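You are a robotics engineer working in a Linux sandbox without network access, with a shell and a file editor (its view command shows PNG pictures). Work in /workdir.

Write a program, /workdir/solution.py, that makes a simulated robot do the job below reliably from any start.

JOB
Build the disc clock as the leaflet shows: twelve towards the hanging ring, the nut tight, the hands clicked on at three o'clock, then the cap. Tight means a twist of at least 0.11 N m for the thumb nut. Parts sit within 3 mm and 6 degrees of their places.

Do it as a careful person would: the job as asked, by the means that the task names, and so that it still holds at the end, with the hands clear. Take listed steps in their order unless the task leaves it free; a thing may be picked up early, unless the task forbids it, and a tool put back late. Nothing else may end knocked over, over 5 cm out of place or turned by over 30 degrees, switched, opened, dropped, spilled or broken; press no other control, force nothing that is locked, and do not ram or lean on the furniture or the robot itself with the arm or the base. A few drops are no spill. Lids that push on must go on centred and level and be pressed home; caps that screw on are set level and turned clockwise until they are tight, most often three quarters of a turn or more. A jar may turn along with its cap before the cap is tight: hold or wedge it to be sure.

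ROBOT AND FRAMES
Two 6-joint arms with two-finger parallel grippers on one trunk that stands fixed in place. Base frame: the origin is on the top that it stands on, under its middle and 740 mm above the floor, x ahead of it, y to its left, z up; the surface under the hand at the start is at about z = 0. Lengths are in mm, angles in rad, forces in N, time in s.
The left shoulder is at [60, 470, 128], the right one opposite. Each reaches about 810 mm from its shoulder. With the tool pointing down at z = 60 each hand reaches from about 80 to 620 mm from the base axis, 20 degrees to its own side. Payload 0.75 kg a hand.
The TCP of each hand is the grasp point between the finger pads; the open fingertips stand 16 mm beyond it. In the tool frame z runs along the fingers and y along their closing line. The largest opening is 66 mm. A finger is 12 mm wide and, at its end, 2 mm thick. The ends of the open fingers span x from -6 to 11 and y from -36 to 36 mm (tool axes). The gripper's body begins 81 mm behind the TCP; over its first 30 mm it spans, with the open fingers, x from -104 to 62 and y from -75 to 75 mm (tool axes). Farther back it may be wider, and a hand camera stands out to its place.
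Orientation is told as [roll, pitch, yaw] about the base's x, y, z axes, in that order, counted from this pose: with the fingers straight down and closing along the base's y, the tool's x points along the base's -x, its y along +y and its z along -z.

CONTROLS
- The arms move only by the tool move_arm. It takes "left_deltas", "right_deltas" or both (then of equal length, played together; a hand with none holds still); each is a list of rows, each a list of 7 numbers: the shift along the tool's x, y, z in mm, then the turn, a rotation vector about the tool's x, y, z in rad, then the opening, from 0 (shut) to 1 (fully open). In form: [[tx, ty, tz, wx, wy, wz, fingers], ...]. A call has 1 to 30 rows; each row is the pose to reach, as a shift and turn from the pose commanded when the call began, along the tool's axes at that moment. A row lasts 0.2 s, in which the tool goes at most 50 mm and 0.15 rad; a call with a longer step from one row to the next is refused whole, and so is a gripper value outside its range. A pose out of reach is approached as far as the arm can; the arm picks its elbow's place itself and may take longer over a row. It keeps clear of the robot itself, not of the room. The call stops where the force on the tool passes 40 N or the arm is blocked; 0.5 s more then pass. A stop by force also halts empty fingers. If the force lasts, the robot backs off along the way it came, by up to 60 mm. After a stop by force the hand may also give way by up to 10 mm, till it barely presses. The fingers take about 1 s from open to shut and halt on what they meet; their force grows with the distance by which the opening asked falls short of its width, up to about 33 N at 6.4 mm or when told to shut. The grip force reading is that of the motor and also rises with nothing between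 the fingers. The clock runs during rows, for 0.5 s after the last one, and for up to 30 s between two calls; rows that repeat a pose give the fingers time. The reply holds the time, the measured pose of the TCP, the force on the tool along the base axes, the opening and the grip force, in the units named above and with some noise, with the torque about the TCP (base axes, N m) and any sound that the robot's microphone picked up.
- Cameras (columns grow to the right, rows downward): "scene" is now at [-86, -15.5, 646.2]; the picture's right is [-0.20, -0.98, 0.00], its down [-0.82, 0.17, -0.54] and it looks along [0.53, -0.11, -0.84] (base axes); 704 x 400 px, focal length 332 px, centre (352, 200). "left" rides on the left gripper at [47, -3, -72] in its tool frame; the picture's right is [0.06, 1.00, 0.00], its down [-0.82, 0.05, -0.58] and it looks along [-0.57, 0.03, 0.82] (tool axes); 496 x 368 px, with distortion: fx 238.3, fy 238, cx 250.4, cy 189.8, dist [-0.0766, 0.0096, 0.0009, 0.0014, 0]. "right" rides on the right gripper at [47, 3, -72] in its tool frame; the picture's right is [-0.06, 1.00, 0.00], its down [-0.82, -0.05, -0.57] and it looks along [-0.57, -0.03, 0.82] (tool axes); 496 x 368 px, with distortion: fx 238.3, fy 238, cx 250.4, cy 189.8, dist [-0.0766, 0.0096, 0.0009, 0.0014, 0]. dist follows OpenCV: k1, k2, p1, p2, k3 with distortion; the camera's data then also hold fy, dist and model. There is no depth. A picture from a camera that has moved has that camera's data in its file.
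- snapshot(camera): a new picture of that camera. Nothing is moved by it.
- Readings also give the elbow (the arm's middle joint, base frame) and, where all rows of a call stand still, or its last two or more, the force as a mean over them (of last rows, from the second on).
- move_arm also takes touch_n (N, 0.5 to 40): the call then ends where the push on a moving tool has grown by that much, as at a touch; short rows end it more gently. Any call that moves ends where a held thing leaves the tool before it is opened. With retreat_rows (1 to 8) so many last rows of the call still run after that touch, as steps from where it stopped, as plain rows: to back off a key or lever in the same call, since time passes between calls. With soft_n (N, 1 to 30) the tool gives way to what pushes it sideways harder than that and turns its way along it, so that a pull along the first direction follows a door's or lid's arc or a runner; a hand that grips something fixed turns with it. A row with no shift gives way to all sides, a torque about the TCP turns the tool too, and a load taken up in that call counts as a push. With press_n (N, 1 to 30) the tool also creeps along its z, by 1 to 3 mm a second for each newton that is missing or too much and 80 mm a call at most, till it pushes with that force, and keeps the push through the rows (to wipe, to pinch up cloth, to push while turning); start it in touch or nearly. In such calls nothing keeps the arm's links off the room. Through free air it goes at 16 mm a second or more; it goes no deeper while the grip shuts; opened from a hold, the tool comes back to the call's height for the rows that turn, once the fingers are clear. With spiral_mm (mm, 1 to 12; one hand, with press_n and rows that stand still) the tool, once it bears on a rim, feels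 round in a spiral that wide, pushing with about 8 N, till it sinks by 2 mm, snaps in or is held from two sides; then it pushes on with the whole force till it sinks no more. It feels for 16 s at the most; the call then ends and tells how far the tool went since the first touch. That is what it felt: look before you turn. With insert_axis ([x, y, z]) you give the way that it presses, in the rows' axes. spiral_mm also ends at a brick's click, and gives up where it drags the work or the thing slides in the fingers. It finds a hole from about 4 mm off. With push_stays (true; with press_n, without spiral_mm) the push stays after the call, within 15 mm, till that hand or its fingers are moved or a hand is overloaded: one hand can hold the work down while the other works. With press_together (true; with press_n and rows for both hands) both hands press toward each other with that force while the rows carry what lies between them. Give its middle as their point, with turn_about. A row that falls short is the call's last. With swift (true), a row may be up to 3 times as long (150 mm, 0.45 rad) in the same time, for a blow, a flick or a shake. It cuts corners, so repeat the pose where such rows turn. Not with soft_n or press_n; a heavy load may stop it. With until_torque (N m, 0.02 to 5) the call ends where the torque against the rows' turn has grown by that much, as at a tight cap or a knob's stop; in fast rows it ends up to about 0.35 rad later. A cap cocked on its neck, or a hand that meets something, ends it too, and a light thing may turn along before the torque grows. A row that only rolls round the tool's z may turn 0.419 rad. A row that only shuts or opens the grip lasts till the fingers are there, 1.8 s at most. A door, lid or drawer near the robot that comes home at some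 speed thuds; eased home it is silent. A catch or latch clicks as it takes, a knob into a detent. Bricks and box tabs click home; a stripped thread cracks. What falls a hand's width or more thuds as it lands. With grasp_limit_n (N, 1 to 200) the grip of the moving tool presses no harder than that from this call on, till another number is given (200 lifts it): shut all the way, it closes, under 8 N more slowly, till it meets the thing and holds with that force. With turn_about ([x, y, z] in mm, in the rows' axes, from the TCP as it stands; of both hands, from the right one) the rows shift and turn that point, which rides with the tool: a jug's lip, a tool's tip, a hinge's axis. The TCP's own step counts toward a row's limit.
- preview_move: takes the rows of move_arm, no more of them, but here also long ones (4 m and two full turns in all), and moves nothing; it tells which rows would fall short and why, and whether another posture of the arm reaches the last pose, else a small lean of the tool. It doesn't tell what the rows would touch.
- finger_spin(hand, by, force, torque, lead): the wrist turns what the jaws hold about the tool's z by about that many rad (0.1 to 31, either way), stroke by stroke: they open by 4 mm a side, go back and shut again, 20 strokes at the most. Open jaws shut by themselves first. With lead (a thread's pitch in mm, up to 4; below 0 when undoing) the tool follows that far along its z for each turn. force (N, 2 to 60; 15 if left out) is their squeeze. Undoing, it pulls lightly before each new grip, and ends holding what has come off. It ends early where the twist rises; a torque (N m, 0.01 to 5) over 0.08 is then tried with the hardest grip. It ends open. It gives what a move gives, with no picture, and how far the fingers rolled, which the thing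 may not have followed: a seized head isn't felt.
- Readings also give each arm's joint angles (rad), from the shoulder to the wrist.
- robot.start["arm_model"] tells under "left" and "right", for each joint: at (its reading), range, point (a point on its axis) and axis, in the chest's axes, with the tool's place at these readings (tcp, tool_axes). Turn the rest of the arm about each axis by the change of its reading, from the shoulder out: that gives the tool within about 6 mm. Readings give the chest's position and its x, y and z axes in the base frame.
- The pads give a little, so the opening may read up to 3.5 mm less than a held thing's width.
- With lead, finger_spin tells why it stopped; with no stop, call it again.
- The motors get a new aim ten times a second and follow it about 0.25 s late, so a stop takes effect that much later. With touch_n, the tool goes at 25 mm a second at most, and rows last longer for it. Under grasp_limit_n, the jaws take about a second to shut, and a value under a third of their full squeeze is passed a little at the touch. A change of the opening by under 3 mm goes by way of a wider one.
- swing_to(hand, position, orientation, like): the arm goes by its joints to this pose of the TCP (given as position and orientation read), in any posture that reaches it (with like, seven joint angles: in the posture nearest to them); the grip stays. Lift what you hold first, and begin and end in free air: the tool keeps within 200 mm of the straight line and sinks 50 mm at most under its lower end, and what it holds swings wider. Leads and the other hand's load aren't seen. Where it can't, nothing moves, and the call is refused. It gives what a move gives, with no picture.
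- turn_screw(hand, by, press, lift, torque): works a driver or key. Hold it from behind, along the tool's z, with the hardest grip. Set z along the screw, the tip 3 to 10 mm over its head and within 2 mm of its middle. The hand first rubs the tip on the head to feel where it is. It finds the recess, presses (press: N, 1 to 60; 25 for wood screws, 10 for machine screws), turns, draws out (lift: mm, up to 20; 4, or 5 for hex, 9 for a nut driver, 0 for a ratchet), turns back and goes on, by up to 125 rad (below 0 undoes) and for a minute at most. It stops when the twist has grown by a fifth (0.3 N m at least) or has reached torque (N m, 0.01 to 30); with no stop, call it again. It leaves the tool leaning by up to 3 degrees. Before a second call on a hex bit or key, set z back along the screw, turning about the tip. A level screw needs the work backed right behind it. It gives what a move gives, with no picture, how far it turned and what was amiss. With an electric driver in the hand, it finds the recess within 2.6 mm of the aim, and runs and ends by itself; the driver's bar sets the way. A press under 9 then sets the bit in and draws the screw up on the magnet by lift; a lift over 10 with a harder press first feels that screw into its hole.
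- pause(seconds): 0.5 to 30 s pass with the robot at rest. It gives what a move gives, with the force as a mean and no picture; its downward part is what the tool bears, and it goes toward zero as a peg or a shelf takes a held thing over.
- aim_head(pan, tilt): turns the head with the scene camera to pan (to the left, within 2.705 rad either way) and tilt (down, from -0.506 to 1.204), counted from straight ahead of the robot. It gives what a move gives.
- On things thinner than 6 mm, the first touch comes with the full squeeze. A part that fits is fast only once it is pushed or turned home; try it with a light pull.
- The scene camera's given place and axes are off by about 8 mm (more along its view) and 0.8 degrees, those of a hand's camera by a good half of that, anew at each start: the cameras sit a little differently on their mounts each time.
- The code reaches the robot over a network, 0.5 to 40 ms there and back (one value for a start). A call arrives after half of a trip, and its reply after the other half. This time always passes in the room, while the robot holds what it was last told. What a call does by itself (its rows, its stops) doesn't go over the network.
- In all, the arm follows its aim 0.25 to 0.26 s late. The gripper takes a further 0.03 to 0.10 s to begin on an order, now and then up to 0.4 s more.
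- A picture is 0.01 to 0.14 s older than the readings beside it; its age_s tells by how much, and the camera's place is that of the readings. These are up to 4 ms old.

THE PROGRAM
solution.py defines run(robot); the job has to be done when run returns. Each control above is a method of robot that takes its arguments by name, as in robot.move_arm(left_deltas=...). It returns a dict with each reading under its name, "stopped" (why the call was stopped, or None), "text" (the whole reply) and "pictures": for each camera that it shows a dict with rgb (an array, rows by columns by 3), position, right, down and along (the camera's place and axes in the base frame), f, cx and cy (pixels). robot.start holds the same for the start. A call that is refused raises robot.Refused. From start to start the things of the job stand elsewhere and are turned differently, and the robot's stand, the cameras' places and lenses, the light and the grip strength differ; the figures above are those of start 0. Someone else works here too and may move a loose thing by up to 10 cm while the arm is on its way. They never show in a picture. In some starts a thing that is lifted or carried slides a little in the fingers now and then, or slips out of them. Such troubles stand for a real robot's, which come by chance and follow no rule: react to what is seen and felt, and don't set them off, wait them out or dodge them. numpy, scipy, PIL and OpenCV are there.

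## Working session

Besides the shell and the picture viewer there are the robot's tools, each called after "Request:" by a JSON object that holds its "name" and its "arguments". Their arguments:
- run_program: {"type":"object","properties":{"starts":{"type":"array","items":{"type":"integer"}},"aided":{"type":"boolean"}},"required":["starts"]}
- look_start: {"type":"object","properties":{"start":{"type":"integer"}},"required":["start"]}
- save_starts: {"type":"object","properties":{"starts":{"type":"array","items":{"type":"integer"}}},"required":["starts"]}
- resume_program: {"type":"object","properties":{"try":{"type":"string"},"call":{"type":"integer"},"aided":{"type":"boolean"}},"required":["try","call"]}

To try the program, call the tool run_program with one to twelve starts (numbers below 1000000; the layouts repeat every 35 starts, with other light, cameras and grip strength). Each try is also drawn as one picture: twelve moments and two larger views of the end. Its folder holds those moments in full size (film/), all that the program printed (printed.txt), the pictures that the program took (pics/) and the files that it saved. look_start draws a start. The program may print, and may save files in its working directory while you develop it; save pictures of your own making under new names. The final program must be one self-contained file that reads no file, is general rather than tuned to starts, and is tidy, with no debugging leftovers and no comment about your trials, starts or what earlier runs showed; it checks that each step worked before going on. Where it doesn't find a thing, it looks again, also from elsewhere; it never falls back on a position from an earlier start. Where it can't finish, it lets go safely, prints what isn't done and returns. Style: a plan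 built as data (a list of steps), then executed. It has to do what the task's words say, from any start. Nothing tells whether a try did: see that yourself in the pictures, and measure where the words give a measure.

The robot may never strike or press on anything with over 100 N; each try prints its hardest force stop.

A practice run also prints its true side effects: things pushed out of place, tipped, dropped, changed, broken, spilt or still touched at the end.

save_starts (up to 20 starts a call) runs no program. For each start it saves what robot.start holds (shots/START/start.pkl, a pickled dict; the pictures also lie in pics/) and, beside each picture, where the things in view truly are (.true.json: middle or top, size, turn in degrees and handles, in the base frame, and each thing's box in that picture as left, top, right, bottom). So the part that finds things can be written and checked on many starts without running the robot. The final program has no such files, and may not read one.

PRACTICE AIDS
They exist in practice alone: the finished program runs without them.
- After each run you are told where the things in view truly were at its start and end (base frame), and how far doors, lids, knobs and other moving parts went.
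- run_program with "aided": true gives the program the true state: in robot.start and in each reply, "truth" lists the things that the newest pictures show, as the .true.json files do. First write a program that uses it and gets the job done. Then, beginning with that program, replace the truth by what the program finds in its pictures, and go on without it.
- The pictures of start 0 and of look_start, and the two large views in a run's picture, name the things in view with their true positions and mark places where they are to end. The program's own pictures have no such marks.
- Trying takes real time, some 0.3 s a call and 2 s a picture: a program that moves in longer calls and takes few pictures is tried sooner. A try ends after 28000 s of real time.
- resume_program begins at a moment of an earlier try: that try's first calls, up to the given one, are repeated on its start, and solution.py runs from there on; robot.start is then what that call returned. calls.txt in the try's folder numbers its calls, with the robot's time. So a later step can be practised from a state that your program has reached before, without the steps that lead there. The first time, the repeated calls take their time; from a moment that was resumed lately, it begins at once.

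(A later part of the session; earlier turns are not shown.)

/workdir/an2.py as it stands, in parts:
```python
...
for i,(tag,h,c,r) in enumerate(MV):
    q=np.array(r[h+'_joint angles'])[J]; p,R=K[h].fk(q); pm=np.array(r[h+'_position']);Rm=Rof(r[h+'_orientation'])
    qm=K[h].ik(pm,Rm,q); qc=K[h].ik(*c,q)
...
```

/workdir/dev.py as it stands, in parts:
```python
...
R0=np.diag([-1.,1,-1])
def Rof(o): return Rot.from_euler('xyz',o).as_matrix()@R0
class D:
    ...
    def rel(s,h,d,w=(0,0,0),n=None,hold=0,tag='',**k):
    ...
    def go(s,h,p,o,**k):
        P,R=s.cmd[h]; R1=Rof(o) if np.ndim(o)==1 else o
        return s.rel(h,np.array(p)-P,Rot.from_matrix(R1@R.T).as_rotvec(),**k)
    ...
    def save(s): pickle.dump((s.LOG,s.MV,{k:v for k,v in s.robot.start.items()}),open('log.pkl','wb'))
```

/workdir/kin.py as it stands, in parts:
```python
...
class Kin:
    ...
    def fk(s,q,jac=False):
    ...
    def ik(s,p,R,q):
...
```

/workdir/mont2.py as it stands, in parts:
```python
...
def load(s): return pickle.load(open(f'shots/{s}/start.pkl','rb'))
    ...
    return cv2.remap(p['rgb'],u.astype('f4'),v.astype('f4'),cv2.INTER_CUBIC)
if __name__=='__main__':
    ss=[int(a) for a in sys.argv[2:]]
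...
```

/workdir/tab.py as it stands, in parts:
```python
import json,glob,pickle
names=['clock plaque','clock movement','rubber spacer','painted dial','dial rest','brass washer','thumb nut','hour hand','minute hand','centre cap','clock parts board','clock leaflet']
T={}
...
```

View /workdir/tmp/a.png

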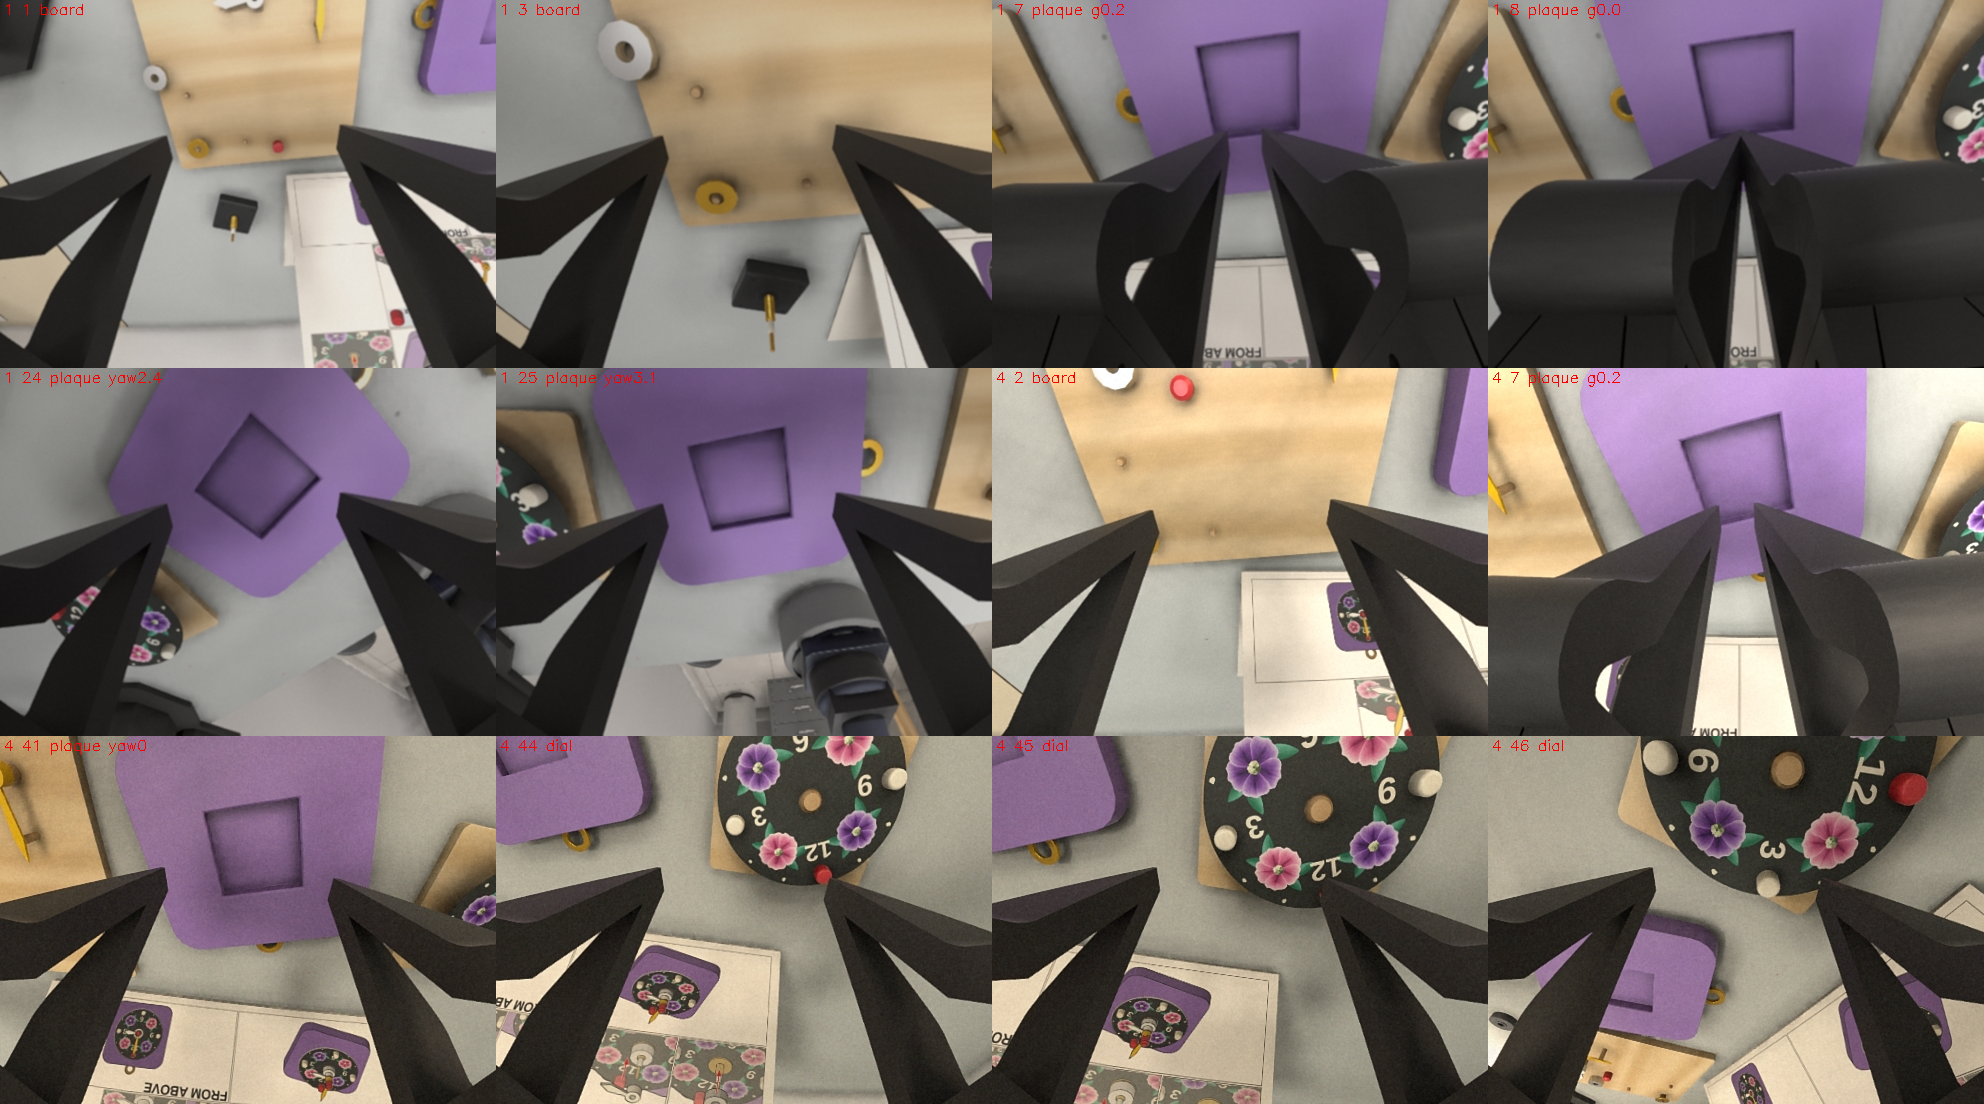

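```bash
cd /workdir; cat > vis.py <<'E'
import numpy as np, cv2
from scipy.spatial.transform import Rotation as Rot
def rot(v): return cv2.Rodrigues(np.asarray(v,float))[0]
def rotvec(R): return Rot.from_matrix(R).as_rotvec()
def rz(a): return rot([0,0,a])
def pose(R=np.eye(3),p=(0,0,0)):
    T=np.eye(4); T[:3,:3]=R; T[:3,3]=p; return T
def inv(T): return pose(T[:3,:3].T,-T[:3,:3].T@T[:3,3])
def apply(T,P): return np.asarray(P,float)@T[:3,:3].T+T[:3,3]
def unit(v): v=np.asarray(v,float); return v/np.linalg.norm(v,axis=-1,keepdims=True)
class Pic:
    def __init__(s,p):
        s.rgb=p['rgb'].astype(np.float32); s.h,s.w=s.rgb.shape[:2]
        s.f=np.array([p['f'],p.get('fy',p['f'])]); s.c=np.array([p['cx'],p['cy']]); s.dist=np.array(p.get('dist',np.zeros(5)),float)
        s.read=pose(Rot.from_matrix(np.c_[p['right'],p['down'],p['along']]).as_matrix(),p['position'])
    def px(s,P):
        z=np.maximum(P[...,2],1e-3); x=P[...,0]/z; y=P[...,1]/z; r=np.minimum(x*x+y*y,2.6)
        k1,k2,p1,p2,k3=s.dist; g=1+r*(k1+r*(k2+r*k3))
        return np.stack([x*g+2*p1*x*y+p2*(r+2*x*x),y*g+p1*(r+2*y*y)+2*p2*x*y],-1)*s.f+s.c
    def ray(s,uv):
        K=np.array([[s.f[0],0,s.c[0]],[0,s.f[1],s.c[1]],[0,0,1]])
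        a=cv2.undistortPointsIter(np.asarray(uv,float).reshape(-1,1,2),K,s.dist,None,None,(3,20,1e-6)).reshape(np.shape(uv))
        return np.concatenate([a,np.ones(a.shape[:-1]+(1,))],-1)
    def at(s,uv,img=None):
        uv=np.asarray(uv,np.float32)
        return cv2.remap(s.rgb if img is None else img,uv[...,0],uv[...,1],cv2.INTER_LINEAR,borderMode=cv2.BORDER_REPLICATE)
def rsquare(half,r,step):
    P=[];N=[]
    for k in range(4):
        R=rz(k*np.pi/2)[:2,:2]
        t=np.arange(-half+r+step/2,half-r,step); P+=list(np.c_[np.full_like(t,half),t]@R.T); N+=[R[:,0]]*len(t)
        if r:
            n=max(1,int(r*np.pi/2/step)); a=(np.arange(n)+.5)/n*np.pi/2; d=np.c_[np.cos(a),np.sin(a)]
            P+=list((half-r+r*d)@R.T); N+=list(d@R.T)
    return np.array(P),np.array(N)
def purple(c): return ((c[...,0]+c[...,2])/2-c[...,1])/(c.sum(-1)/3+10)
def woody(c): return (c[...,0]-c[...,2])/(c.sum(-1)/3+10)
E
cat > an4.py <<'E'
import pickle,sys
from vis import *
from scipy.optimize import least_squares
np.set_printoptions(precision=2,suppress=True,linewidth=200)
def edges(pic,uv,n,score,thr,reach):
    t=np.arange(-reach-4,reach+4.01,0.5); pr=pic.at(uv[:,None]+n[:,None]*t[None,:,None])
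    tang=np.c_[-n[:,1],n[:,0]]
    pr=(pr+pic.at(uv[:,None]+tang[:,None]+n[:,None]*t[None,:,None])+pic.at(uv[:,None]-tang[:,None]+n[:,None]*t[None,:,None]))/3
    sc=score(pr); k=5
    g=sc[:,:-2*k]-sc[:,2*k:]; g[:,:3]=-9; g[:,-3:]=-9; i=g.argmax(1)+k; ar=np.arange(len(uv))
    a=pr[ar,i-6];b=pr[ar,i+6]
    ok=(g.max(1)>thr)&(b.mean(-1)>0.6*a.mean(-1))
    w=pr[ar[:,None],i[:,None]+np.arange(-6,7)]; d=a-b
    m=np.clip(((w-b[:,None])*d[:,None]).sum(-1)/((d*d).sum(-1)[:,None]+1e-6),-.3,1.3)
    off=t[i]+(m.sum(1)-0.5*(m[:,0]+m[:,-1]))*0.5-3
    q=uv+n*off[:,None]
    ok&=(q[:,0]>4)&(q[:,0]<pic.w-5)&(q[:,1]>4)&(q[:,1]<pic.h-5)
    return q,ok
def fitplaque(pic,Tp,r=22,half=75,draw=None,cam=None):
    P,N=rsquare(half,r,3); cam0=pic.read if cam is None else cam; x=np.zeros(6)
    def C(x): return pose(rot(x[3:]/100)@cam0[:3,:3],cam0[:3,3]+x[:3])
    for reach in (30,14,6,3,2):
        T=inv(C(x))@Tp; eye=inv(T)[:3,3]
        z=np.where(((eye[:2]-P)*N).sum(1)>0,0,20); X=np.c_[P,z]
        uv=pic.px(apply(T,X)); u2=pic.px(apply(T,X+np.c_[-N[:,1],N[:,0],0*z])); tg=unit(u2-uv); n=np.c_[-tg[:,1],tg[:,0]]
        n*=np.sign(((pic.px(apply(T,X+np.c_[N,0*z]))-uv)*n).sum(1))[:,None]
        q,ok=edges(pic,uv,n,purple,0.12,reach); ok&=(apply(T,X)[:,2]>20)&(z>0)
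        f=lambda x: np.r_[((pic.px(apply(inv(C(x))@Tp,X[ok]))-q[ok])*n[ok]).sum(1),x/30*(reach/2)]
        so=least_squares(f,x,loss='cauchy',f_scale=max(.3,reach/5)); x=so.x
    res=f(x)[:-6]
    if draw is not None:
        for a,b in zip(q[ok],res): cv2.circle(draw,tuple(int(v*2+.5) for v in a+.5),1,(0,255,0) if abs(b)<.5 else (0,0,255),-1)
    return C(x),res,(X[ok],q[ok],n[ok])
if __name__=='__main__':
  OUT={}
  for s in (1,4,12):
    L,MV,st=pickle.load(open(f'runs/006_start{s}/log.pkl','rb'))
    t=[t for t in st['truth'] if t['name']=='clock plaque'][0]; a=np.radians(t['yaw']); c=np.array(t['centre'])-9*np.array([-np.sin(a),np.cos(a),0]); c[2]=0
    Tp=pose(rz(a),c); ims=[]; OUT[s]=[Tp]
    for tag,h,p,r,_ in L:
        if not tag.startswith('plaque'): continue
        pic=Pic(p); im=cv2.resize(p['rgb'][:,:,::-1],None,fx=2,fy=2)
        C,res,d=fitplaque(pic,Tp,draw=im); ims.append(im); OUT[s].append((tag,h,p,r,C,d))
        tool=pose(Rot.from_euler('xyz',r[h+'_orientation']).as_matrix()@np.diag([-1.,1,-1]),r[h+'_position']); tt=C@inv(pic.read)@tool
        if s==1: print(s,h[0],tag,len(res),'rms',np.round(np.median(abs(res))*1.48,2),'dcam',C[:3,3]-pic.read[:3,3],'dtcp',tt[:3,3]-tool[:3,3],'drot',np.degrees(rotvec(C[:3,:3]@pic.read[:3,:3].T)))
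    if s==1: cv2.imwrite('tmp/a.png',np.hstack([ims[4][:500],ims[19][:500]]))
  pickle.dump(OUT,open('tmp/fit.pkl','wb'))
E
python3 an4.py
```

```text
1 r plaque g0.6 83 rms 0.08 dcam [ 8.77 -0.91  1.2 ] dtcp [ 8.86 -3.2   1.42] drot [ 0.21 -0.28 -3.03]
1 r plaque g0.36 74 rms 0.09 dcam [ 8.38 -0.47  1.27] dtcp [ 8.49 -2.86  1.51] drot [ 0.07 -0.28 -2.96]
1 r plaque g0.2 70 rms 0.09 dcam [ 8.66 -1.17  1.14] dtcp [ 8.66 -3.26  1.28] drot [ 0.33 -0.2  -2.99]
1 r plaque g0.0 66 rms 0.09 dcam [ 9.41 -4.38  1.11] dtcp [ 9.38 -5.32  1.15] drot [ 1.23 -0.15 -2.98]
1 r plaque g1 95 rms 0.12 dcam [ 7.88 -1.48  0.99] dtcp [ 8.24 -3.53  1.37] drot [ 0.38 -0.49 -3.  ]
1 r plaque w0 1 96 rms 0.14 dcam [ 7.9  -1.47  1.17] dtcp [ 8.3  -3.46  1.56] drot [ 0.41 -0.49 -2.96]
1 r plaque w0 -1 96 rms 0.1 dcam [ 8.2  -1.71  1.07] dtcp [ 8.53 -3.7   1.41] drot [ 0.43 -0.44 -2.99]
1 r plaque w1 1 92 rms 0.11 dcam [ 8.28 -1.47  1.18] dtcp [ 8.56 -3.56  1.57] drot [ 0.35 -0.52 -3.  ]
1 r plaque w1 -1 95 rms 0.11 dcam [ 8.09 -1.35  1.2 ] dtcp [ 8.39 -3.37  1.54] drot [ 0.41 -0.44 -3.01]
1 r plaque w2 1 95 rms 0.11 dcam [ 8.   -1.28  1.05] dtcp [ 8.29 -3.4   1.4 ] drot [ 0.32 -0.47 -3.01]
1 r plaque w2 -1 96 rms 0.11 dcam [ 8.15 -1.44  0.97] dtcp [ 8.47 -3.53  1.33] drot [ 0.36 -0.46 -3.02]
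1 r plaque w3 1 97 rms 0.13 dcam [ 7.89 -1.09  1.08] dtcp [ 8.22 -3.21  1.44] drot [ 0.33 -0.47 -3.02]
1 r plaque w3 -1 95 rms 0.11 dcam [ 7.85 -1.34  1.11] dtcp [ 8.19 -3.46  1.49] drot [ 0.34 -0.48 -3.01]
1 r plaque w4 1 96 rms 0.13 dcam [ 7.94 -1.28  1.1 ] dtcp [ 8.31 -3.42  1.49] drot [ 0.36 -0.5  -3.06]
1 r plaque w4 -1 95 rms 0.11 dcam [ 7.84 -1.4   1.32] dtcp [ 8.19 -3.49  1.71] drot [ 0.38 -0.5  -3.04]
1 r plaque w5 1 97 rms 0.1 dcam [ 7.47 -1.    1.31] dtcp [ 7.91 -3.18  1.76] drot [ 0.29 -0.58 -3.03]
1 r plaque w5 -1 95 rms 0.12 dcam [ 7.78 -1.22  0.97] dtcp [ 8.19 -3.27  1.38] drot [ 0.37 -0.53 -3.  ]
1 r plaque yaw0.8 115 rms 0.18 dcam [7.08 3.57 1.32] dtcp [8.5  1.75 1.29] drot [ 0.12  0.13 -3.04]
1 r plaque yaw1.6 102 rms 0.11 dcam [2.07 4.99 1.31] dtcp [4.18 4.62 1.17] drot [-0.15  0.26 -3.06]
1 r plaque yaw2.4 120 rms 0.14 dcam [-2.14  3.75  1.64] dtcp [-0.44  4.45  1.24] drot [-0.76  0.11 -3.08]
1 r plaque yaw3.1 103 rms 0.16 dcam [-3.48 -0.6   1.41] dtcp [-3.05  0.84  1.24] drot [-0.79 -0.12 -3.  ]
1 r plaque yaw2.0 112 rms 0.12 dcam [-0.24  4.59  1.54] dtcp [1.7  4.85 1.28] drot [-0.47  0.31 -3.06]
1 r plaque yaw0 97 rms 0.13 dcam [ 7.72 -0.85  1.18] dtcp [ 8.17 -2.81  1.6 ] drot [ 0.42 -0.53 -2.93]
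1 r plaque yaw-0.8 115 rms 0.19 dcam [ 7.   -6.14  1.44] dtcp [ 5.81 -7.39  1.57] drot [ 0.34 -0.64 -3.04]
1 r plaque yaw-1.5 101 rms 0.13 dcam [ 3.05 -8.26  1.16] dtcp [ 1.5  -8.28  1.15] drot [ 0.03 -0.81 -3.06]
1 r plaque yaw0 96 rms 0.12 dcam [ 7.95 -1.1   1.21] dtcp [ 8.29 -3.24  1.58] drot [ 0.34 -0.47 -3.03]
1 r plaque pos 88 rms 0.09 dcam [ 7.86 -1.35  1.15] dtcp [ 8.15 -3.29  1.46] drot [ 0.42 -0.4  -2.91]
1 r plaque pos 114 rms 0.11 dcam [ 8.96 -1.75  1.45] dtcp [ 9.04 -3.84  1.67] drot [ 0.44 -0.31 -3.13]
1 r plaque pos 84 rms 0.16 dcam [ 9.62 -3.38  0.01] dtcp [ 9.54 -4.69  0.06] drot [ 0.9  -0.15 -2.92]
1 r plaque pos 82 rms 0.15 dcam [ 9.1 -0.9  1.5] dtcp [ 9.06 -3.17  1.65] drot [ 0.07 -0.18 -2.81]
1 l plaque pos 126 rms 0.12 dcam [-2.98  0.3  -4.19] dtcp [ 0.63 -4.33 -1.61] drot [-0.4  -2.96 -4.74]
1 l plaque g0.36 86 rms 0.1 dcam [-3.52  0.36 -4.49] dtcp [-0.15 -4.74 -2.03] drot [-0.21 -2.83 -5.58]
1 l plaque g0.0 79 rms 0.1 dcam [-4.15 -2.9  -4.75] dtcp [-0.8  -6.88 -2.34] drot [ 0.77 -2.76 -5.63]
1 l plaque g1 104 rms 0.1 dcam [-3.88  1.37 -4.5 ] dtcp [-0.46 -4.18 -1.97] drot [-0.53 -2.9  -5.63]
1 l plaque yaw-1.2 107 rms 0.2 dcam [ 3.61 -5.24 -3.1 ] dtcp [ 3.25 -7.54 -1.73] drot [-0.17 -3.35 -5.69]
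1 l plaque yaw-2.4 123 rms 0.23 dcam [  0.28 -14.12   0.04] dtcp [  1.56 -11.7   -1.64] drot [-0.57 -3.61 -5.64]
1 l plaque yaw0 101 rms 0.11 dcam [-4.01  1.54 -4.69] dtcp [-0.42 -4.06 -2.07] drot [-0.47 -2.96 -5.7 ]
1 l plaque yaw1.2 129 rms 0.15 dcam [-11.87  -4.24  -2.53] dtcp [-4.22 -7.12 -2.16] drot [-0.75 -2.72 -5.7 ]
1 l plaque yaw0 103 rms 0.09 dcam [-3.89  1.75 -4.44] dtcp [-0.39 -3.94 -1.96] drot [-0.63 -2.86 -5.65]
```

View /workdir/tmp/a.png

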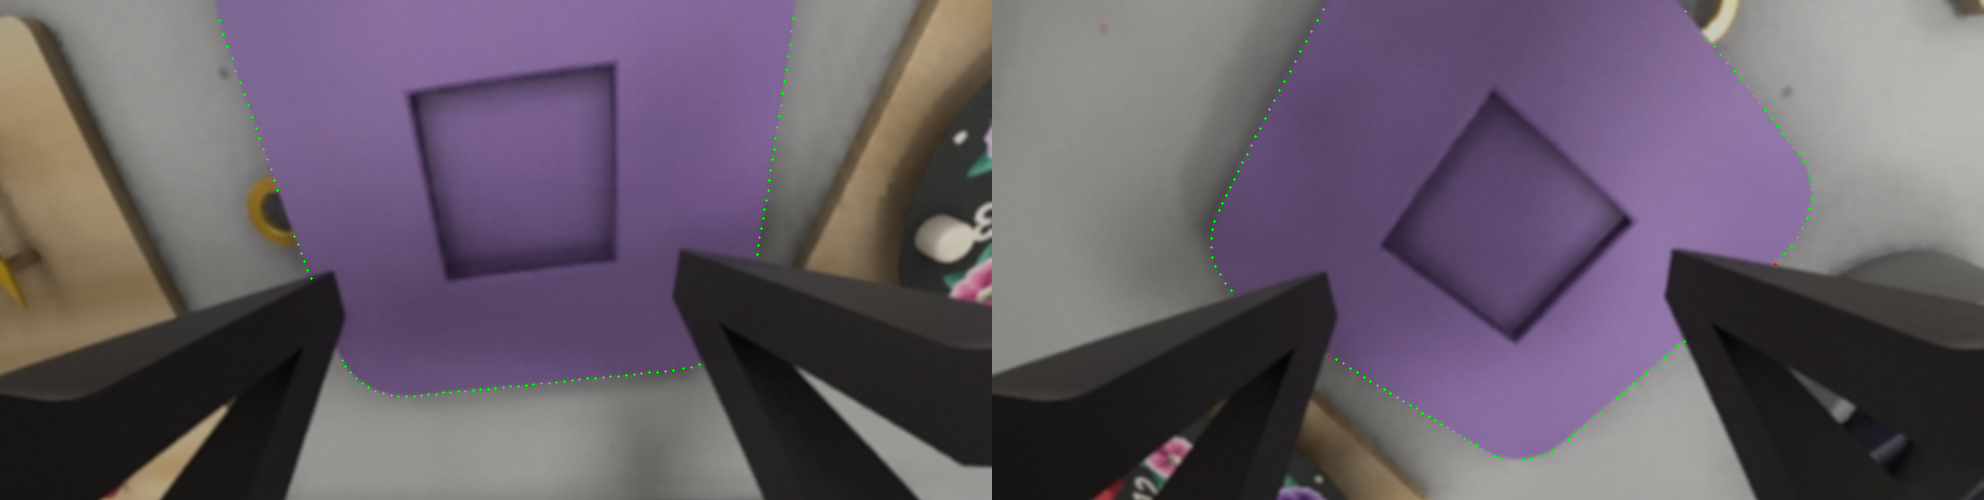

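```bash
cd /workdir; cat > an5.py <<'E'
import pickle,sys
from vis import *
from kin import *
from scipy.optimize import least_squares
np.set_printoptions(precision=2,suppress=True,linewidth=200)
OUT=pickle.load(open('tmp/fit.pkl','rb'))
def toolof(r,h): return pose(Rot.from_euler('xyz',r[h+'_orientation']).as_matrix()@np.diag([-1.,1,-1]),r[h+'_position'])
for s in (1,4,12):
    L,MV,st=pickle.load(open(f'runs/006_start{s}/log.pkl','rb'))
    K={h:Kin(st,h) for h in('left','right')}
    Tp=OUT[s][0]; obs=OUT[s][1:]
    M={}
    for h in K:
        Ms=[inv(toolof(r,h))@Pic(p).read for tag,hh,p,r,C,d in obs if hh==h]
        M[h]=pose(Rot.from_matrix([m[:3,:3] for m in Ms]).mean().as_matrix(),np.mean([m[:3,3] for m in Ms],0))
        print(h,'mount',M[h][:3,3],np.std([m[:3,3] for m in Ms],0),np.round(rotvec(M[h][:3,:3]),4).tolist())
    D=[]
    for tag,h,p,r,C,d in obs:
        pic=Pic(p); T=pic.read@inv(M[h]); q=K[h].ik(T[:3,3],T[:3,:3],np.array(r[h+'_joint angles'])[J]); D.append((tag,h,pic,q,d,C))
    def cam(x,h,q):
        y=x[5:][(h=='left')*15:][:15]
        p,R,Jm=K[h].fk(q,True)
        dq=np.radians(y[:6]); dq[1]+=np.radians(y[12])*Jm[2,1]/400; dq[2]+=np.radians(y[13])*Jm[2,2]/300
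        p,R=K[h].fk(q+dq)
        return pose(R,p)@M[h]@pose(rot(np.radians(y[9:12])),y[6:9])
    def f(x,split=False):
        P=Tp@pose(rz(np.radians(x[2])),[x[0],x[1],0]); out=[]
        for tag,h,pic,q,(X,uv,n),C in D:
            X=X*[1+x[3]/75,1+x[3]/75,1]
            out.append(((pic.px(apply(inv(cam(x,h,q))@P,X))-uv)*n).sum(1))
        if split: return out
        sg=np.r_[.5,.5,.5,1,1,([3]*6+[3]*3+[.5]*3+[1,1,1])*2]
        return np.r_[np.concatenate(out),x/sg*.2]
    x=least_squares(f,np.zeros(35),loss='soft_l1',f_scale=.3).x
    print(s,'plaque',x[:4],'\n R dq',x[5:11],'mount',x[11:17],'sag',x[17:19],'\n L dq',x[20:26],'mount',x[26:32],'sag',x[32:34])
    print(np.array([np.median(abs(o))*1.48 for o in f(x,True)]))
E
python3 an5.py
```

```text
left mount [ 47.67  -2.47 -71.45] [0.38 0.34 0.15] [-0.4892, -0.4623, 1.459]
right mount [ 47.43   2.8  -72.51] [0.17 0.14 0.13] [-0.4678, -0.4985, 1.5737]
1 plaque [ 0.35  0.68  0.01 -0.3 ] 
 R dq [-0.17 -0.37  0.48 -0.3   0.35  2.76] mount [-1.78  4.66  4.52 -0.01  0.39  0.42] sag [-0.09  0.35] 
 L dq [ 1.7   1.93 -0.89 -3.02 -1.51 -2.94] mount [4.17 0.45 0.42 0.28 0.1  0.07] sag [ 1.05 -0.2 ]
[0.24 0.22 0.17 0.53 0.27 0.21 0.35 0.38 0.18 0.23 0.27 0.28 0.35 0.14 0.18 0.3  0.24 0.2  0.38 0.26 0.2  0.34 0.77 0.29 0.46 0.26 0.37 0.18 0.39 0.27 0.17 0.11 0.19 0.16 0.33 0.24 0.28 0.18 0.15]
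left mount [ 46.98  -3.25 -71.27] [0.35 0.5  0.13] [-0.4906, -0.4615, 1.4613]
right mount [ 47.58   2.85 -72.99] [0.13 0.15 0.13] [-0.4696, -0.4977, 1.576]
4 plaque [-2.87 -0.01  0.21 -0.47] 
 R dq [-0.28 -0.02 -0.13  1.99 -1.06 -1.1 ] mount [ 0.07  0.6   8.19 -0.27  0.26  0.14] sag [ 0.15 -0.22] 
 L dq [ 0.09 -2.57  1.7   1.38 -1.02 -0.38] mount [0.67 1.28 4.4  0.11 0.05 0.03] sag [-1.23  0.67]
[0.48 0.35 0.23 0.46 0.23 0.28 0.39 0.18 0.25 0.62 0.24 0.32 0.41 0.43 0.3  0.23 0.24 0.5  0.28 0.18 0.22 0.29 0.21 0.44 0.19 0.25 0.21 0.22 0.24 0.21 0.26 0.18 0.29 0.22 0.22 0.33 0.35 0.2  0.28]
left mount [ 47.95  -2.92 -71.32] [0.41 0.28 0.14] [-0.4908, -0.4619, 1.4596]
right mount [ 47.47   2.87 -72.55] [0.14 0.18 0.14] [-0.47, -0.4984, 1.5744]
12 plaque [ 0.53 -2.4   0.02 -0.33] 
 R dq [ 0.31  1.04 -1.03  0.1  -0.48 -1.28] mount [4.66 2.5  0.71 0.08 0.29 0.06] sag [ 0.52 -0.46] 
 L dq [-0.38  1.22 -1.87  1.38 -0.45 -3.24] mount [-0.78  0.76 15.62 -0.08  0.09  0.17] sag [ 1.85 -2.89]
[0.17 0.28 0.14 0.1  0.31 0.33 0.59 0.23 0.29 0.33 0.4  0.19 0.31 0.12 0.16 0.36 0.17 0.2  0.21 0.22 0.22 0.18 2.09 0.29 0.5  0.17 0.26 0.26 0.28 0.21 0.16 0.14 0.16 0.12 0.2  0.19 0.18 0.18 0.14]
```

```bash
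cd /workdir; cat > an6.py <<'E'
import pickle,sys
from vis import *
from kin import *
from dev import Rof
from scipy.optimize import least_squares
np.set_printoptions(precision=2,suppress=True,linewidth=200)
for run in ('005_start0','006_start1','006_start4','006_start12'):
  L,MV,st=pickle.load(open(f'runs/{run}/log.pkl','rb'))
  for h in ('right','left'):
    if run[:3]=='005' and h=='left': continue
    K=Kin(st,h); D=[]; prev=None
    for tag,hh,c,r in MV:
        if hh!=h: continue
        q=np.array(r[h+'_joint angles'])[J]; qm=K.ik(np.array(r[h+'_position']),Rof(r[h+'_orientation']),q); Jm=K.fk(qm,True)[2]
        tau=Jm[:3].T@np.array(r[h+'_ft_force'])/1000+Jm[3:].T@np.array(r[h+'_ft_torque'])
        if prev is not None: D.append((pose(c[1],c[0]),qm,np.degrees(qm-prev),tau,Jm))
        prev=qm
    def E(x):
        T0=pose(np.eye(3),st[h+'_position']); W=T0@pose(rot(np.radians(x[3:6])),x[:3])@inv(T0); out=[]
        for c,qm,dq,tau,Jm in D:
            c=W@c; p,R=K.fk(qm); out.append(np.degrees(np.linalg.solve(Jm,np.r_[c[:3,3]-p,rotvec(c[:3,:3]@R.T)])))
        return np.array(out)
    tau=np.array([d[3] for d in D]); dq=np.array([d[2] for d in D]); lev=np.array([d[4][2] for d in D])
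    def f(x):
        e=E(x); m=-tau*x[6:12]; m[:,1]+=x[12]*lev[:,1]/400; m[:,2]+=x[13]*lev[:,2]/300
        return np.r_[(e-m).ravel(),x[:6]*.01]
    x=least_squares(f,np.zeros(14),loss='soft_l1',f_scale=.2).x; e=E(x); r=f(x)[:-6].reshape(-1,6)
    e[:,1]-=x[12]*lev[:,1]/400; e[:,2]-=x[13]*lev[:,2]/300
    print(run,h,'init',x[:6],'deg/Nm',x[6:12],'sag',x[12:],'res',r.std(0))
    print('    + ',np.array([np.median(e[dq[:,j]>.6,j]) if (dq[:,j]>.6).any() else np.nan for j in range(6)]),' - ',np.array([np.median(e[dq[:,j]<-.6,j]) if (dq[:,j]<-.6).any() else np.nan for j in range(6)]),'max',np.percentile(abs(e),97,axis=0))
E
python3 an6.py
```

```text
005_start0 right init [-0.05 -0.67  7.05  0.78 -1.06 -0.12] deg/Nm [ 0.23  0.14  0.49 -0.12 -0.17  6.09] sag [1.12 0.63] res [0.24 0.55 0.22 0.2  0.13 0.29]
    +  [0.2  0.45 0.53 0.55 0.19 0.3 ]  -  [-0.45 -0.16 -0.56  0.2  -0.1  -0.61] max [0.44 1.11 0.89 0.61 0.36 0.75]
006_start1 right init [ 0.67 -0.07  4.62  0.42 -0.81 -0.04] deg/Nm [ 0.1   0.03  0.13 -0.04  0.14  5.83] sag [0.59 0.39] res [0.18 0.49 0.49 0.11 0.32 0.21]
    +  [0.01 0.5  0.13 0.17 0.15 0.39]  -  [-0.32 -0.73 -0.57 -0.15 -0.39 -0.43] max [0.5  1.16 1.35 0.22 0.73 0.6 ]
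006_start1 left init [ 1.64 -3.42  4.95 -0.6  -0.61 -0.11] deg/Nm [0.44 0.02 0.37 0.19 0.   5.69] sag [-0.33  0.96] res [0.17 0.28 0.35 0.12 0.24 0.26]
    +  [0.26 0.34 0.38  nan  nan 0.06]  -  [-0.31 -0.07 -0.84 -0.1   0.01 -0.39] max [0.45 0.74 0.75 0.22 0.45 0.62]
006_start4 right init [ 0.31  0.11  4.86  0.05 -1.06 -0.11] deg/Nm [ 0.15  0.31  0.17 -0.03  0.13  4.5 ] sag [0.28 0.7 ] res [0.13 0.43 0.35 0.13 0.22 0.24]
    +  [0.19 0.56 0.22 0.19 0.04 0.42]  -  [-0.29 -0.65 -0.54 -0.22 -0.23 -0.4 ] max [0.34 1.   0.76 0.3  0.49 0.62]
006_start4 left init [ 0.98 -2.66  2.5  -0.57 -0.44 -0.06] deg/Nm [ 0.2  -0.15  0.56  0.63 -0.51  5.49] sag [-0.29  0.72] res [0.13 0.39 0.39 0.11 0.24 0.34]
    +  [0.12 0.66 0.54  nan 0.68 0.36]  -  [-0.17 -0.47 -1.73  0.1  -0.26 -0.32] max [0.31 0.82 1.35 0.3  0.63 0.88]
006_start12 right init [-0.24  0.4   5.59  0.15 -1.02 -0.06] deg/Nm [0.09 0.13 0.32 0.21 0.04 3.97] sag [0.29 0.63] res [0.15 0.45 0.3  0.1  0.23 0.2 ]
    +  [0.13 0.42 0.44 0.27 0.03 0.35]  -  [-0.31 -0.97 -0.52  0.   -0.04 -0.25] max [0.42 1.37 0.7  0.23 0.54 0.61]
006_start12 left init [ 0.31 -0.48  9.83 -1.13 -0.6   0.01] deg/Nm [ 0.04  0.02  0.2  -0.08  0.08 10.07] sag [0.3  0.56] res [0.12 0.3  0.22 0.07 0.2  0.21]
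    +  [ 0.13  0.3   0.13   nan -0.07  0.1 ]  -  [-0.28 -0.43 -0.33 -0.03 -0.03 -0.66] max [0.29 0.68 0.42 0.11 0.45 0.71]
```

```bash
cd /workdir; cat > solution.py <<'E'
import sys; sys.path.insert(0,'/workdir')
from dev import *
from kin import *
def run(robot):
    d=D(robot); K={h:Kin(robot.start,h) for h in('left','right')}
    for h in K: d.cmd[h]=(d.cmd[h][0]+[0,0,5],R0.copy())
    t=d.T['clock plaque']; a=np.radians(t['yaw']); c=np.array(t['centre'])-9*np.array([-np.sin(a),np.cos(a),0]); c[2]=0
    d.go('left',[300,330,230],[0,0,0])
    h='right'; d.g[h]=0
    d.go(h,c+[0,-50,180],[0,0,0]); d.go(h,c+[0,-50,90],[0,0,0],hold=2)
    q=K[h].ik(*d.cmd[h],np.array(d.r[h+'_joint angles'])[J])
    for j,st,n in((0,.1,7),(1,.2,7),(2,.2,7),(3,.1,7),(4,.1,7)):
        for sg,m in((1,n),(-1,2*n),(1,2*n),(-1,n)):
            for i in range(m):
                q[j]+=np.radians(st*sg); d.go(h,*K[h].fk(q),n=1,tag=f'j{j}')
    d.go(h,c+[0,-50,50],[0,0,0],hold=2)
    for i in range(22):
        r=d.rel(h,[0,0,-3],hold=2,tag='press')
        if r['stopped'] or abs(r['right_ft_force'][2])>22: break
    r=d.rel(h,[0,0,70],hold=2,tag='press')
    d.go(h,c+[0,-50,55],[0,0,0],hold=2)
    r=d.rel(h,[0,0,-30],n=10,tag='touch',touch_n=4); print(r['text'])
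    r=d.rel(h,[0,0,0],n=10,tag='pressn',press_n=10); print(r['text'])
    r=d.rel(h,[0,0,0],n=2,tag='still'); print(r['text'])
    r=d.rel(h,[0,0,30],n=2,tag='up'); print(r['text'])
    d.save()
E
```

```text
(no output)
```

Request:
{"name": "run_program", "arguments": {"starts": [3,9], "aided": true}}

```text
start 3: the program ran to its end; ended at 179 s after 231 calls; force stops 0; side effects: none; picture: runs/007_start3/film.png
truly, at the start (base frame, mm): clock plaque middle [234.0, 45.0, 10.0], turned -167.0 degrees; rubber spacer middle [80.0, -297.0, 5.0], turned 105.0 degrees; painted dial middle [139.0, 279.0, 35.0], turned -35.0 degrees; brass washer middle [273.0, -260.0, 18.0], turned -90.0 degrees; clock movement middle [297.0, -176.0, 40.0], turned -7.0 degrees; thumb nut middle [177.0, -269.0, 14.0], turned 29.0 degrees; hour hand middle [138.0, -194.0, 21.0], turned -90.0 degrees; minute hand middle [147.0, -125.0, 21.0], turned -90.0 degrees; centre cap middle [216.0, -174.0, 15.0], turned -120.0 degrees; clock leaflet middle [438.0, 40.0, 133.0], turned -90.0 degrees; clock parts board middle [198.0, -185.0, 12.0], turned -90.0 degrees; dial rest middle [139.0, 279.0, 18.0], turned -60.0 degrees
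truly, at the end (base frame, mm): clock plaque middle [234.0, 46.0, 10.0], turned -167.0 degrees; rubber spacer middle [80.0, -297.0, 5.0], turned 105.0 degrees; painted dial middle [139.0, 279.0, 35.0], turned -35.0 degrees; brass washer middle [273.0, -260.0, 18.0], turned -90.0 degrees; clock movement middle [297.0, -176.0, 40.0], turned -7.0 degrees; thumb nut middle [177.0, -269.0, 14.0], turned 29.0 degrees; hour hand middle [138.0, -194.0, 21.0], turned -90.0 degrees; minute hand middle [147.0, -125.0, 21.0], turned -90.0 degrees; centre cap middle [216.0, -174.0, 15.0], turned -120.0 degrees; clock parts board middle [198.0, -185.0, 12.0], turned -90.0 degrees; clock leaflet middle [438.0, 40.0, 133.0], turned -90.0 degrees; dial rest middle [139.0, 279.0, 18.0], turned -60.0 degrees
n: [0.009, 0.018, -0.005]
left_ft_force: [0.7, 0.2, 0.1]
left_mean force: [0.11, -0.23, 0.02]
left_ft_torque: [0.0, -0.02, -0.04]
left_gripper_width: 65.9
left_grasp_force: 0.1
left_joint angles: [0.534, -0.258, 0.0, 1.84, 0.002, 1.581, 0.529]
left_elbow: [43.8, 480.0, 432.9]
right_position: [231.3, 2.4, 32.7]
right_orientation: [-0.007, 0.0, 0.007]
right_ft_force: [-1.2, -4.6, 9.6]
right_mean force: [-0.62, -2.57, 9.03]
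right_ft_torque: [-0.1, 0.08, 0.02]
right_gripper_width: 0.0
right_grasp_force: 19.1
right_joint angles: [1.223, 0.62, 0.0, 1.309, -0.002, 1.22, 1.216]
right_elbow: [136.0, -260.8, 337.9]
right joints allow a turn about the tool's z of: [1.745, -4.189]
chest position: [-0.0, -0.1, 128.0]
chest axes: [[1.0, 0.0, 0.0001], [0.0, 1.0, 0.0], [-0.0001, 0.0, 1.0]]
head pan, tilt: [0.089, 1.105]
clock: 178.4
left_position: [298.1, 328.8, 230.3]
left_orientation: [0.009, 0.018, -0.005]
left_ft_force: [-0.1, 1.5, 0.2]
left_mean force: [0.03, 0.08, -0.22]
left_ft_torque: [0.01, 0.02, -0.03]
left_gripper_width: 65.9
left_grasp_force: 0.1
left_joint angles: [0.534, -0.258, 0.0, 1.84, 0.002, 1.581, 0.529]
left_elbow: [43.8, 480.0, 432.9]
right_position: [231.3, 2.5, 32.7]
right_orientation: [-0.007, 0.0, 0.007]
right_ft_force: [-1.0, -3.7, 9.7]
right_mean force: [-1.04, -3.79, 10.45]
right_ft_torque: [-0.06, 0.08, 0.02]
right_gripper_width: 0.0
right_grasp_force: 19.4
right_joint angles: [1.223, 0.62, 0.0, 1.309, -0.002, 1.22, 1.216]
right_elbow: [136.0, -260.8, 337.9]
right joints allow a turn about the tool's z of: [1.745, -4.189]
chest position: [-0.0, -0.1, 128.0]
chest axes: [[1.0, 0.0, 0.0001], [0.0, 1.0, 0.0], [-0.0001, 0.0, 1.0]]
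head pan, tilt: [0.089, 1.105]
clock: 179.3
left_position: [298.1, 328.8, 230.3]
left_orientation: [0.009, 0.018, -0.005]
left_ft_force: [0.5, -0.8, 0.5]
left_ft_torque: [-0.04, 0.0, 0.0]
left_gripper_width: 65.9
left_grasp_force: 0.2
left_joint angles: [0.534, -0.258, 0.0, 1.84, 0.002, 1.581, 0.529]
left_elbow: [43.8, 480.0, 432.9]
right_position: [229.0, -2.4, 40.5]
right_orientation: [-0.044, 0.014, 0.007]
right_ft_force: [-0.2, 0.3, -2.1]
right_ft_torque: [0.01, -0.03, -0.03]
right_gripper_width: 0.0
right_grasp_force: 18.8
right_joint angles: [1.223, 0.62, 0.0, 1.281, 0.0, 1.286, 1.216]
right_elbow: [136.0, -260.0, 337.9]
right joints allow a turn about the tool's z of: [1.745, -4.189]
chest position: [-0.0, -0.1, 128.0]
chest axes: [[1.0, 0.0, 0.0], [0.0, 1.0, 0.0], [0.0, 0.0, 1.0]]
head pan, tilt: [0.089, 1.105]

start 9: the program ran to its end; ended at 181 s after 231 calls; force stops 0; side effects: none; picture: runs/007_start9/film.png
truly, at the start (base frame, mm): clock plaque middle [154.0, 47.0, 10.0], turned 6.0 degrees; rubber spacer middle [135.0, -278.0, 14.0], turned -46.0 degrees; painted dial middle [172.0, 260.0, 35.0], turned -65.0 degrees; brass washer middle [273.0, -260.0, 18.0], turned -90.0 degrees; clock movement middle [380.0, -283.0, 31.0], turned 104.0 degrees; thumb nut middle [230.0, -253.0, 14.0], turned -58.0 degrees; hour hand middle [138.0, -194.0, 21.0], turned -90.0 degrees; minute hand middle [147.0, -125.0, 21.0], turned -90.0 degrees; centre cap middle [276.0, -169.0, 15.0], turned 81.0 degrees; clock leaflet middle [440.0, 4.0, 133.0], turned -89.0 degrees; clock parts board middle [198.0, -185.0, 12.0], turned -90.0 degrees; dial rest middle [172.0, 260.0, 18.0], turned -90.0 degrees
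truly, at the end (base frame, mm): clock plaque middle [154.0, 48.0, 10.0], turned 6.0 degrees; rubber spacer middle [135.0, -278.0, 14.0], turned -46.0 degrees; painted dial middle [172.0, 260.0, 35.0], turned -65.0 degrees; brass washer middle [273.0, -260.0, 18.0], turned -90.0 degrees; clock movement middle [380.0, -283.0, 31.0], turned 104.0 degrees; thumb nut middle [230.0, -253.0, 14.0], turned -58.0 degrees; hour hand middle [138.0, -194.0, 21.0], turned -90.0 degrees; minute hand middle [147.0, -125.0, 21.0], turned -90.0 degrees; centre cap middle [276.0, -169.0, 15.0], turned 81.0 degrees; clock parts board middle [198.0, -185.0, 12.0], turned -90.0 degrees; dial rest middle [172.0, 260.0, 18.0], turned -90.0 degrees; clock leaflet middle [440.0, 4.0, 133.0], turned -89.0 degrees
05]
left_ft_force: [0.3, 0.2, -0.8]
left_mean force: [0.12, 0.01, 0.15]
left_ft_torque: [-0.01, -0.04, 0.01]
left_gripper_width: 65.9
left_grasp_force: 0.0
left_joint angles: [0.529, -0.265, 0.0, 1.852, 0.002, 1.571, 0.524]
left_elbow: [42.0, 481.3, 433.2]
right_position: [153.9, -11.5, 33.4]
right_orientation: [0.009, -0.002, 0.009]
right_ft_force: [0.0, -0.6, 11.8]
right_mean force: [-0.17, -0.5, 10.08]
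right_ft_torque: [-0.15, -0.01, 0.02]
right_gripper_width: 0.0
right_grasp_force: 23.1
right_joint angles: [1.368, 0.499, 0.0, 1.518, 0.002, 1.115, 1.358]
right_elbow: [98.8, -278.1, 363.0]
right joints allow a turn about the tool's z of: [1.571, -4.363]
chest position: [-0.0, -0.1, 128.0]
chest axes: [[1.0, 0.0, 0.0001], [0.0, 1.0, 0.0], [-0.0001, 0.0, 1.0]]
head pan, tilt: [-0.176, 1.026]
clock: 179.6
left_position: [297.8, 330.6, 228.6]
left_orientation: [0.007, 0.014, -0.005]
left_ft_force: [0.2, 0.5, -0.9]
left_mean force: [0.09, -0.08, -0.17]
left_ft_torque: [-0.02, -0.01, -0.01]
left_gripper_width: 65.9
left_grasp_force: 0.0
left_joint angles: [0.529, -0.265, 0.0, 1.852, 0.002, 1.571, 0.524]
left_elbow: [42.0, 481.3, 433.2]
right_position: [153.9, -11.5, 33.4]
right_orientation: [0.009, -0.002, 0.009]
right_ft_force: [-0.6, -1.6, 12.2]
right_mean force: [0.13, -0.6, 11.71]
right_ft_torque: [-0.16, 0.0, 0.0]
right_gripper_width: 0.0
right_grasp_force: 22.5
right_joint angles: [1.368, 0.499, 0.0, 1.518, 0.002, 1.115, 1.358]
right_elbow: [98.8, -278.1, 363.0]
right joints allow a turn about the tool's z of: [1.571, -4.363]
chest position: [-0.0, -0.1, 128.0]
chest axes: [[1.0, 0.0, 0.0001], [0.0, 1.0, 0.0], [-0.0001, 0.0, 1.0]]
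head pan, tilt: [-0.176, 1.026]
clock: 180.5
left_position: [297.8, 330.6, 228.6]
left_orientation: [0.007, 0.014, -0.005]
left_ft_force: [-0.5, 0.7, -0.3]
left_ft_torque: [0.01, 0.01, 0.02]
left_gripper_width: 65.9
left_grasp_force: 0.0
left_joint angles: [0.529, -0.265, 0.0, 1.852, 0.002, 1.571, 0.522]
left_elbow: [42.0, 481.3, 433.2]
right_position: [152.7, -17.8, 43.6]
right_orientation: [-0.028, 0.007, 0.009]
right_ft_force: [-0.1, -0.4, -2.3]
right_ft_torque: [0.01, 0.01, -0.02]
right_gripper_width: 0.0
right_grasp_force: 23.5
right_joint angles: [1.368, 0.489, 0.0, 1.501, 0.002, 1.182, 1.358]
right_elbow: [99.1, -280.9, 364.8]
right joints allow a turn about the tool's z of: [1.571, -4.363]
chest position: [-0.0, -0.1, 128.0]
chest axes: [[1.0, 0.0, 0.0], [0.0, 1.0, 0.0], [0.0, 0.0, 1.0]]
head pan, tilt: [-0.176, 1.026]
```

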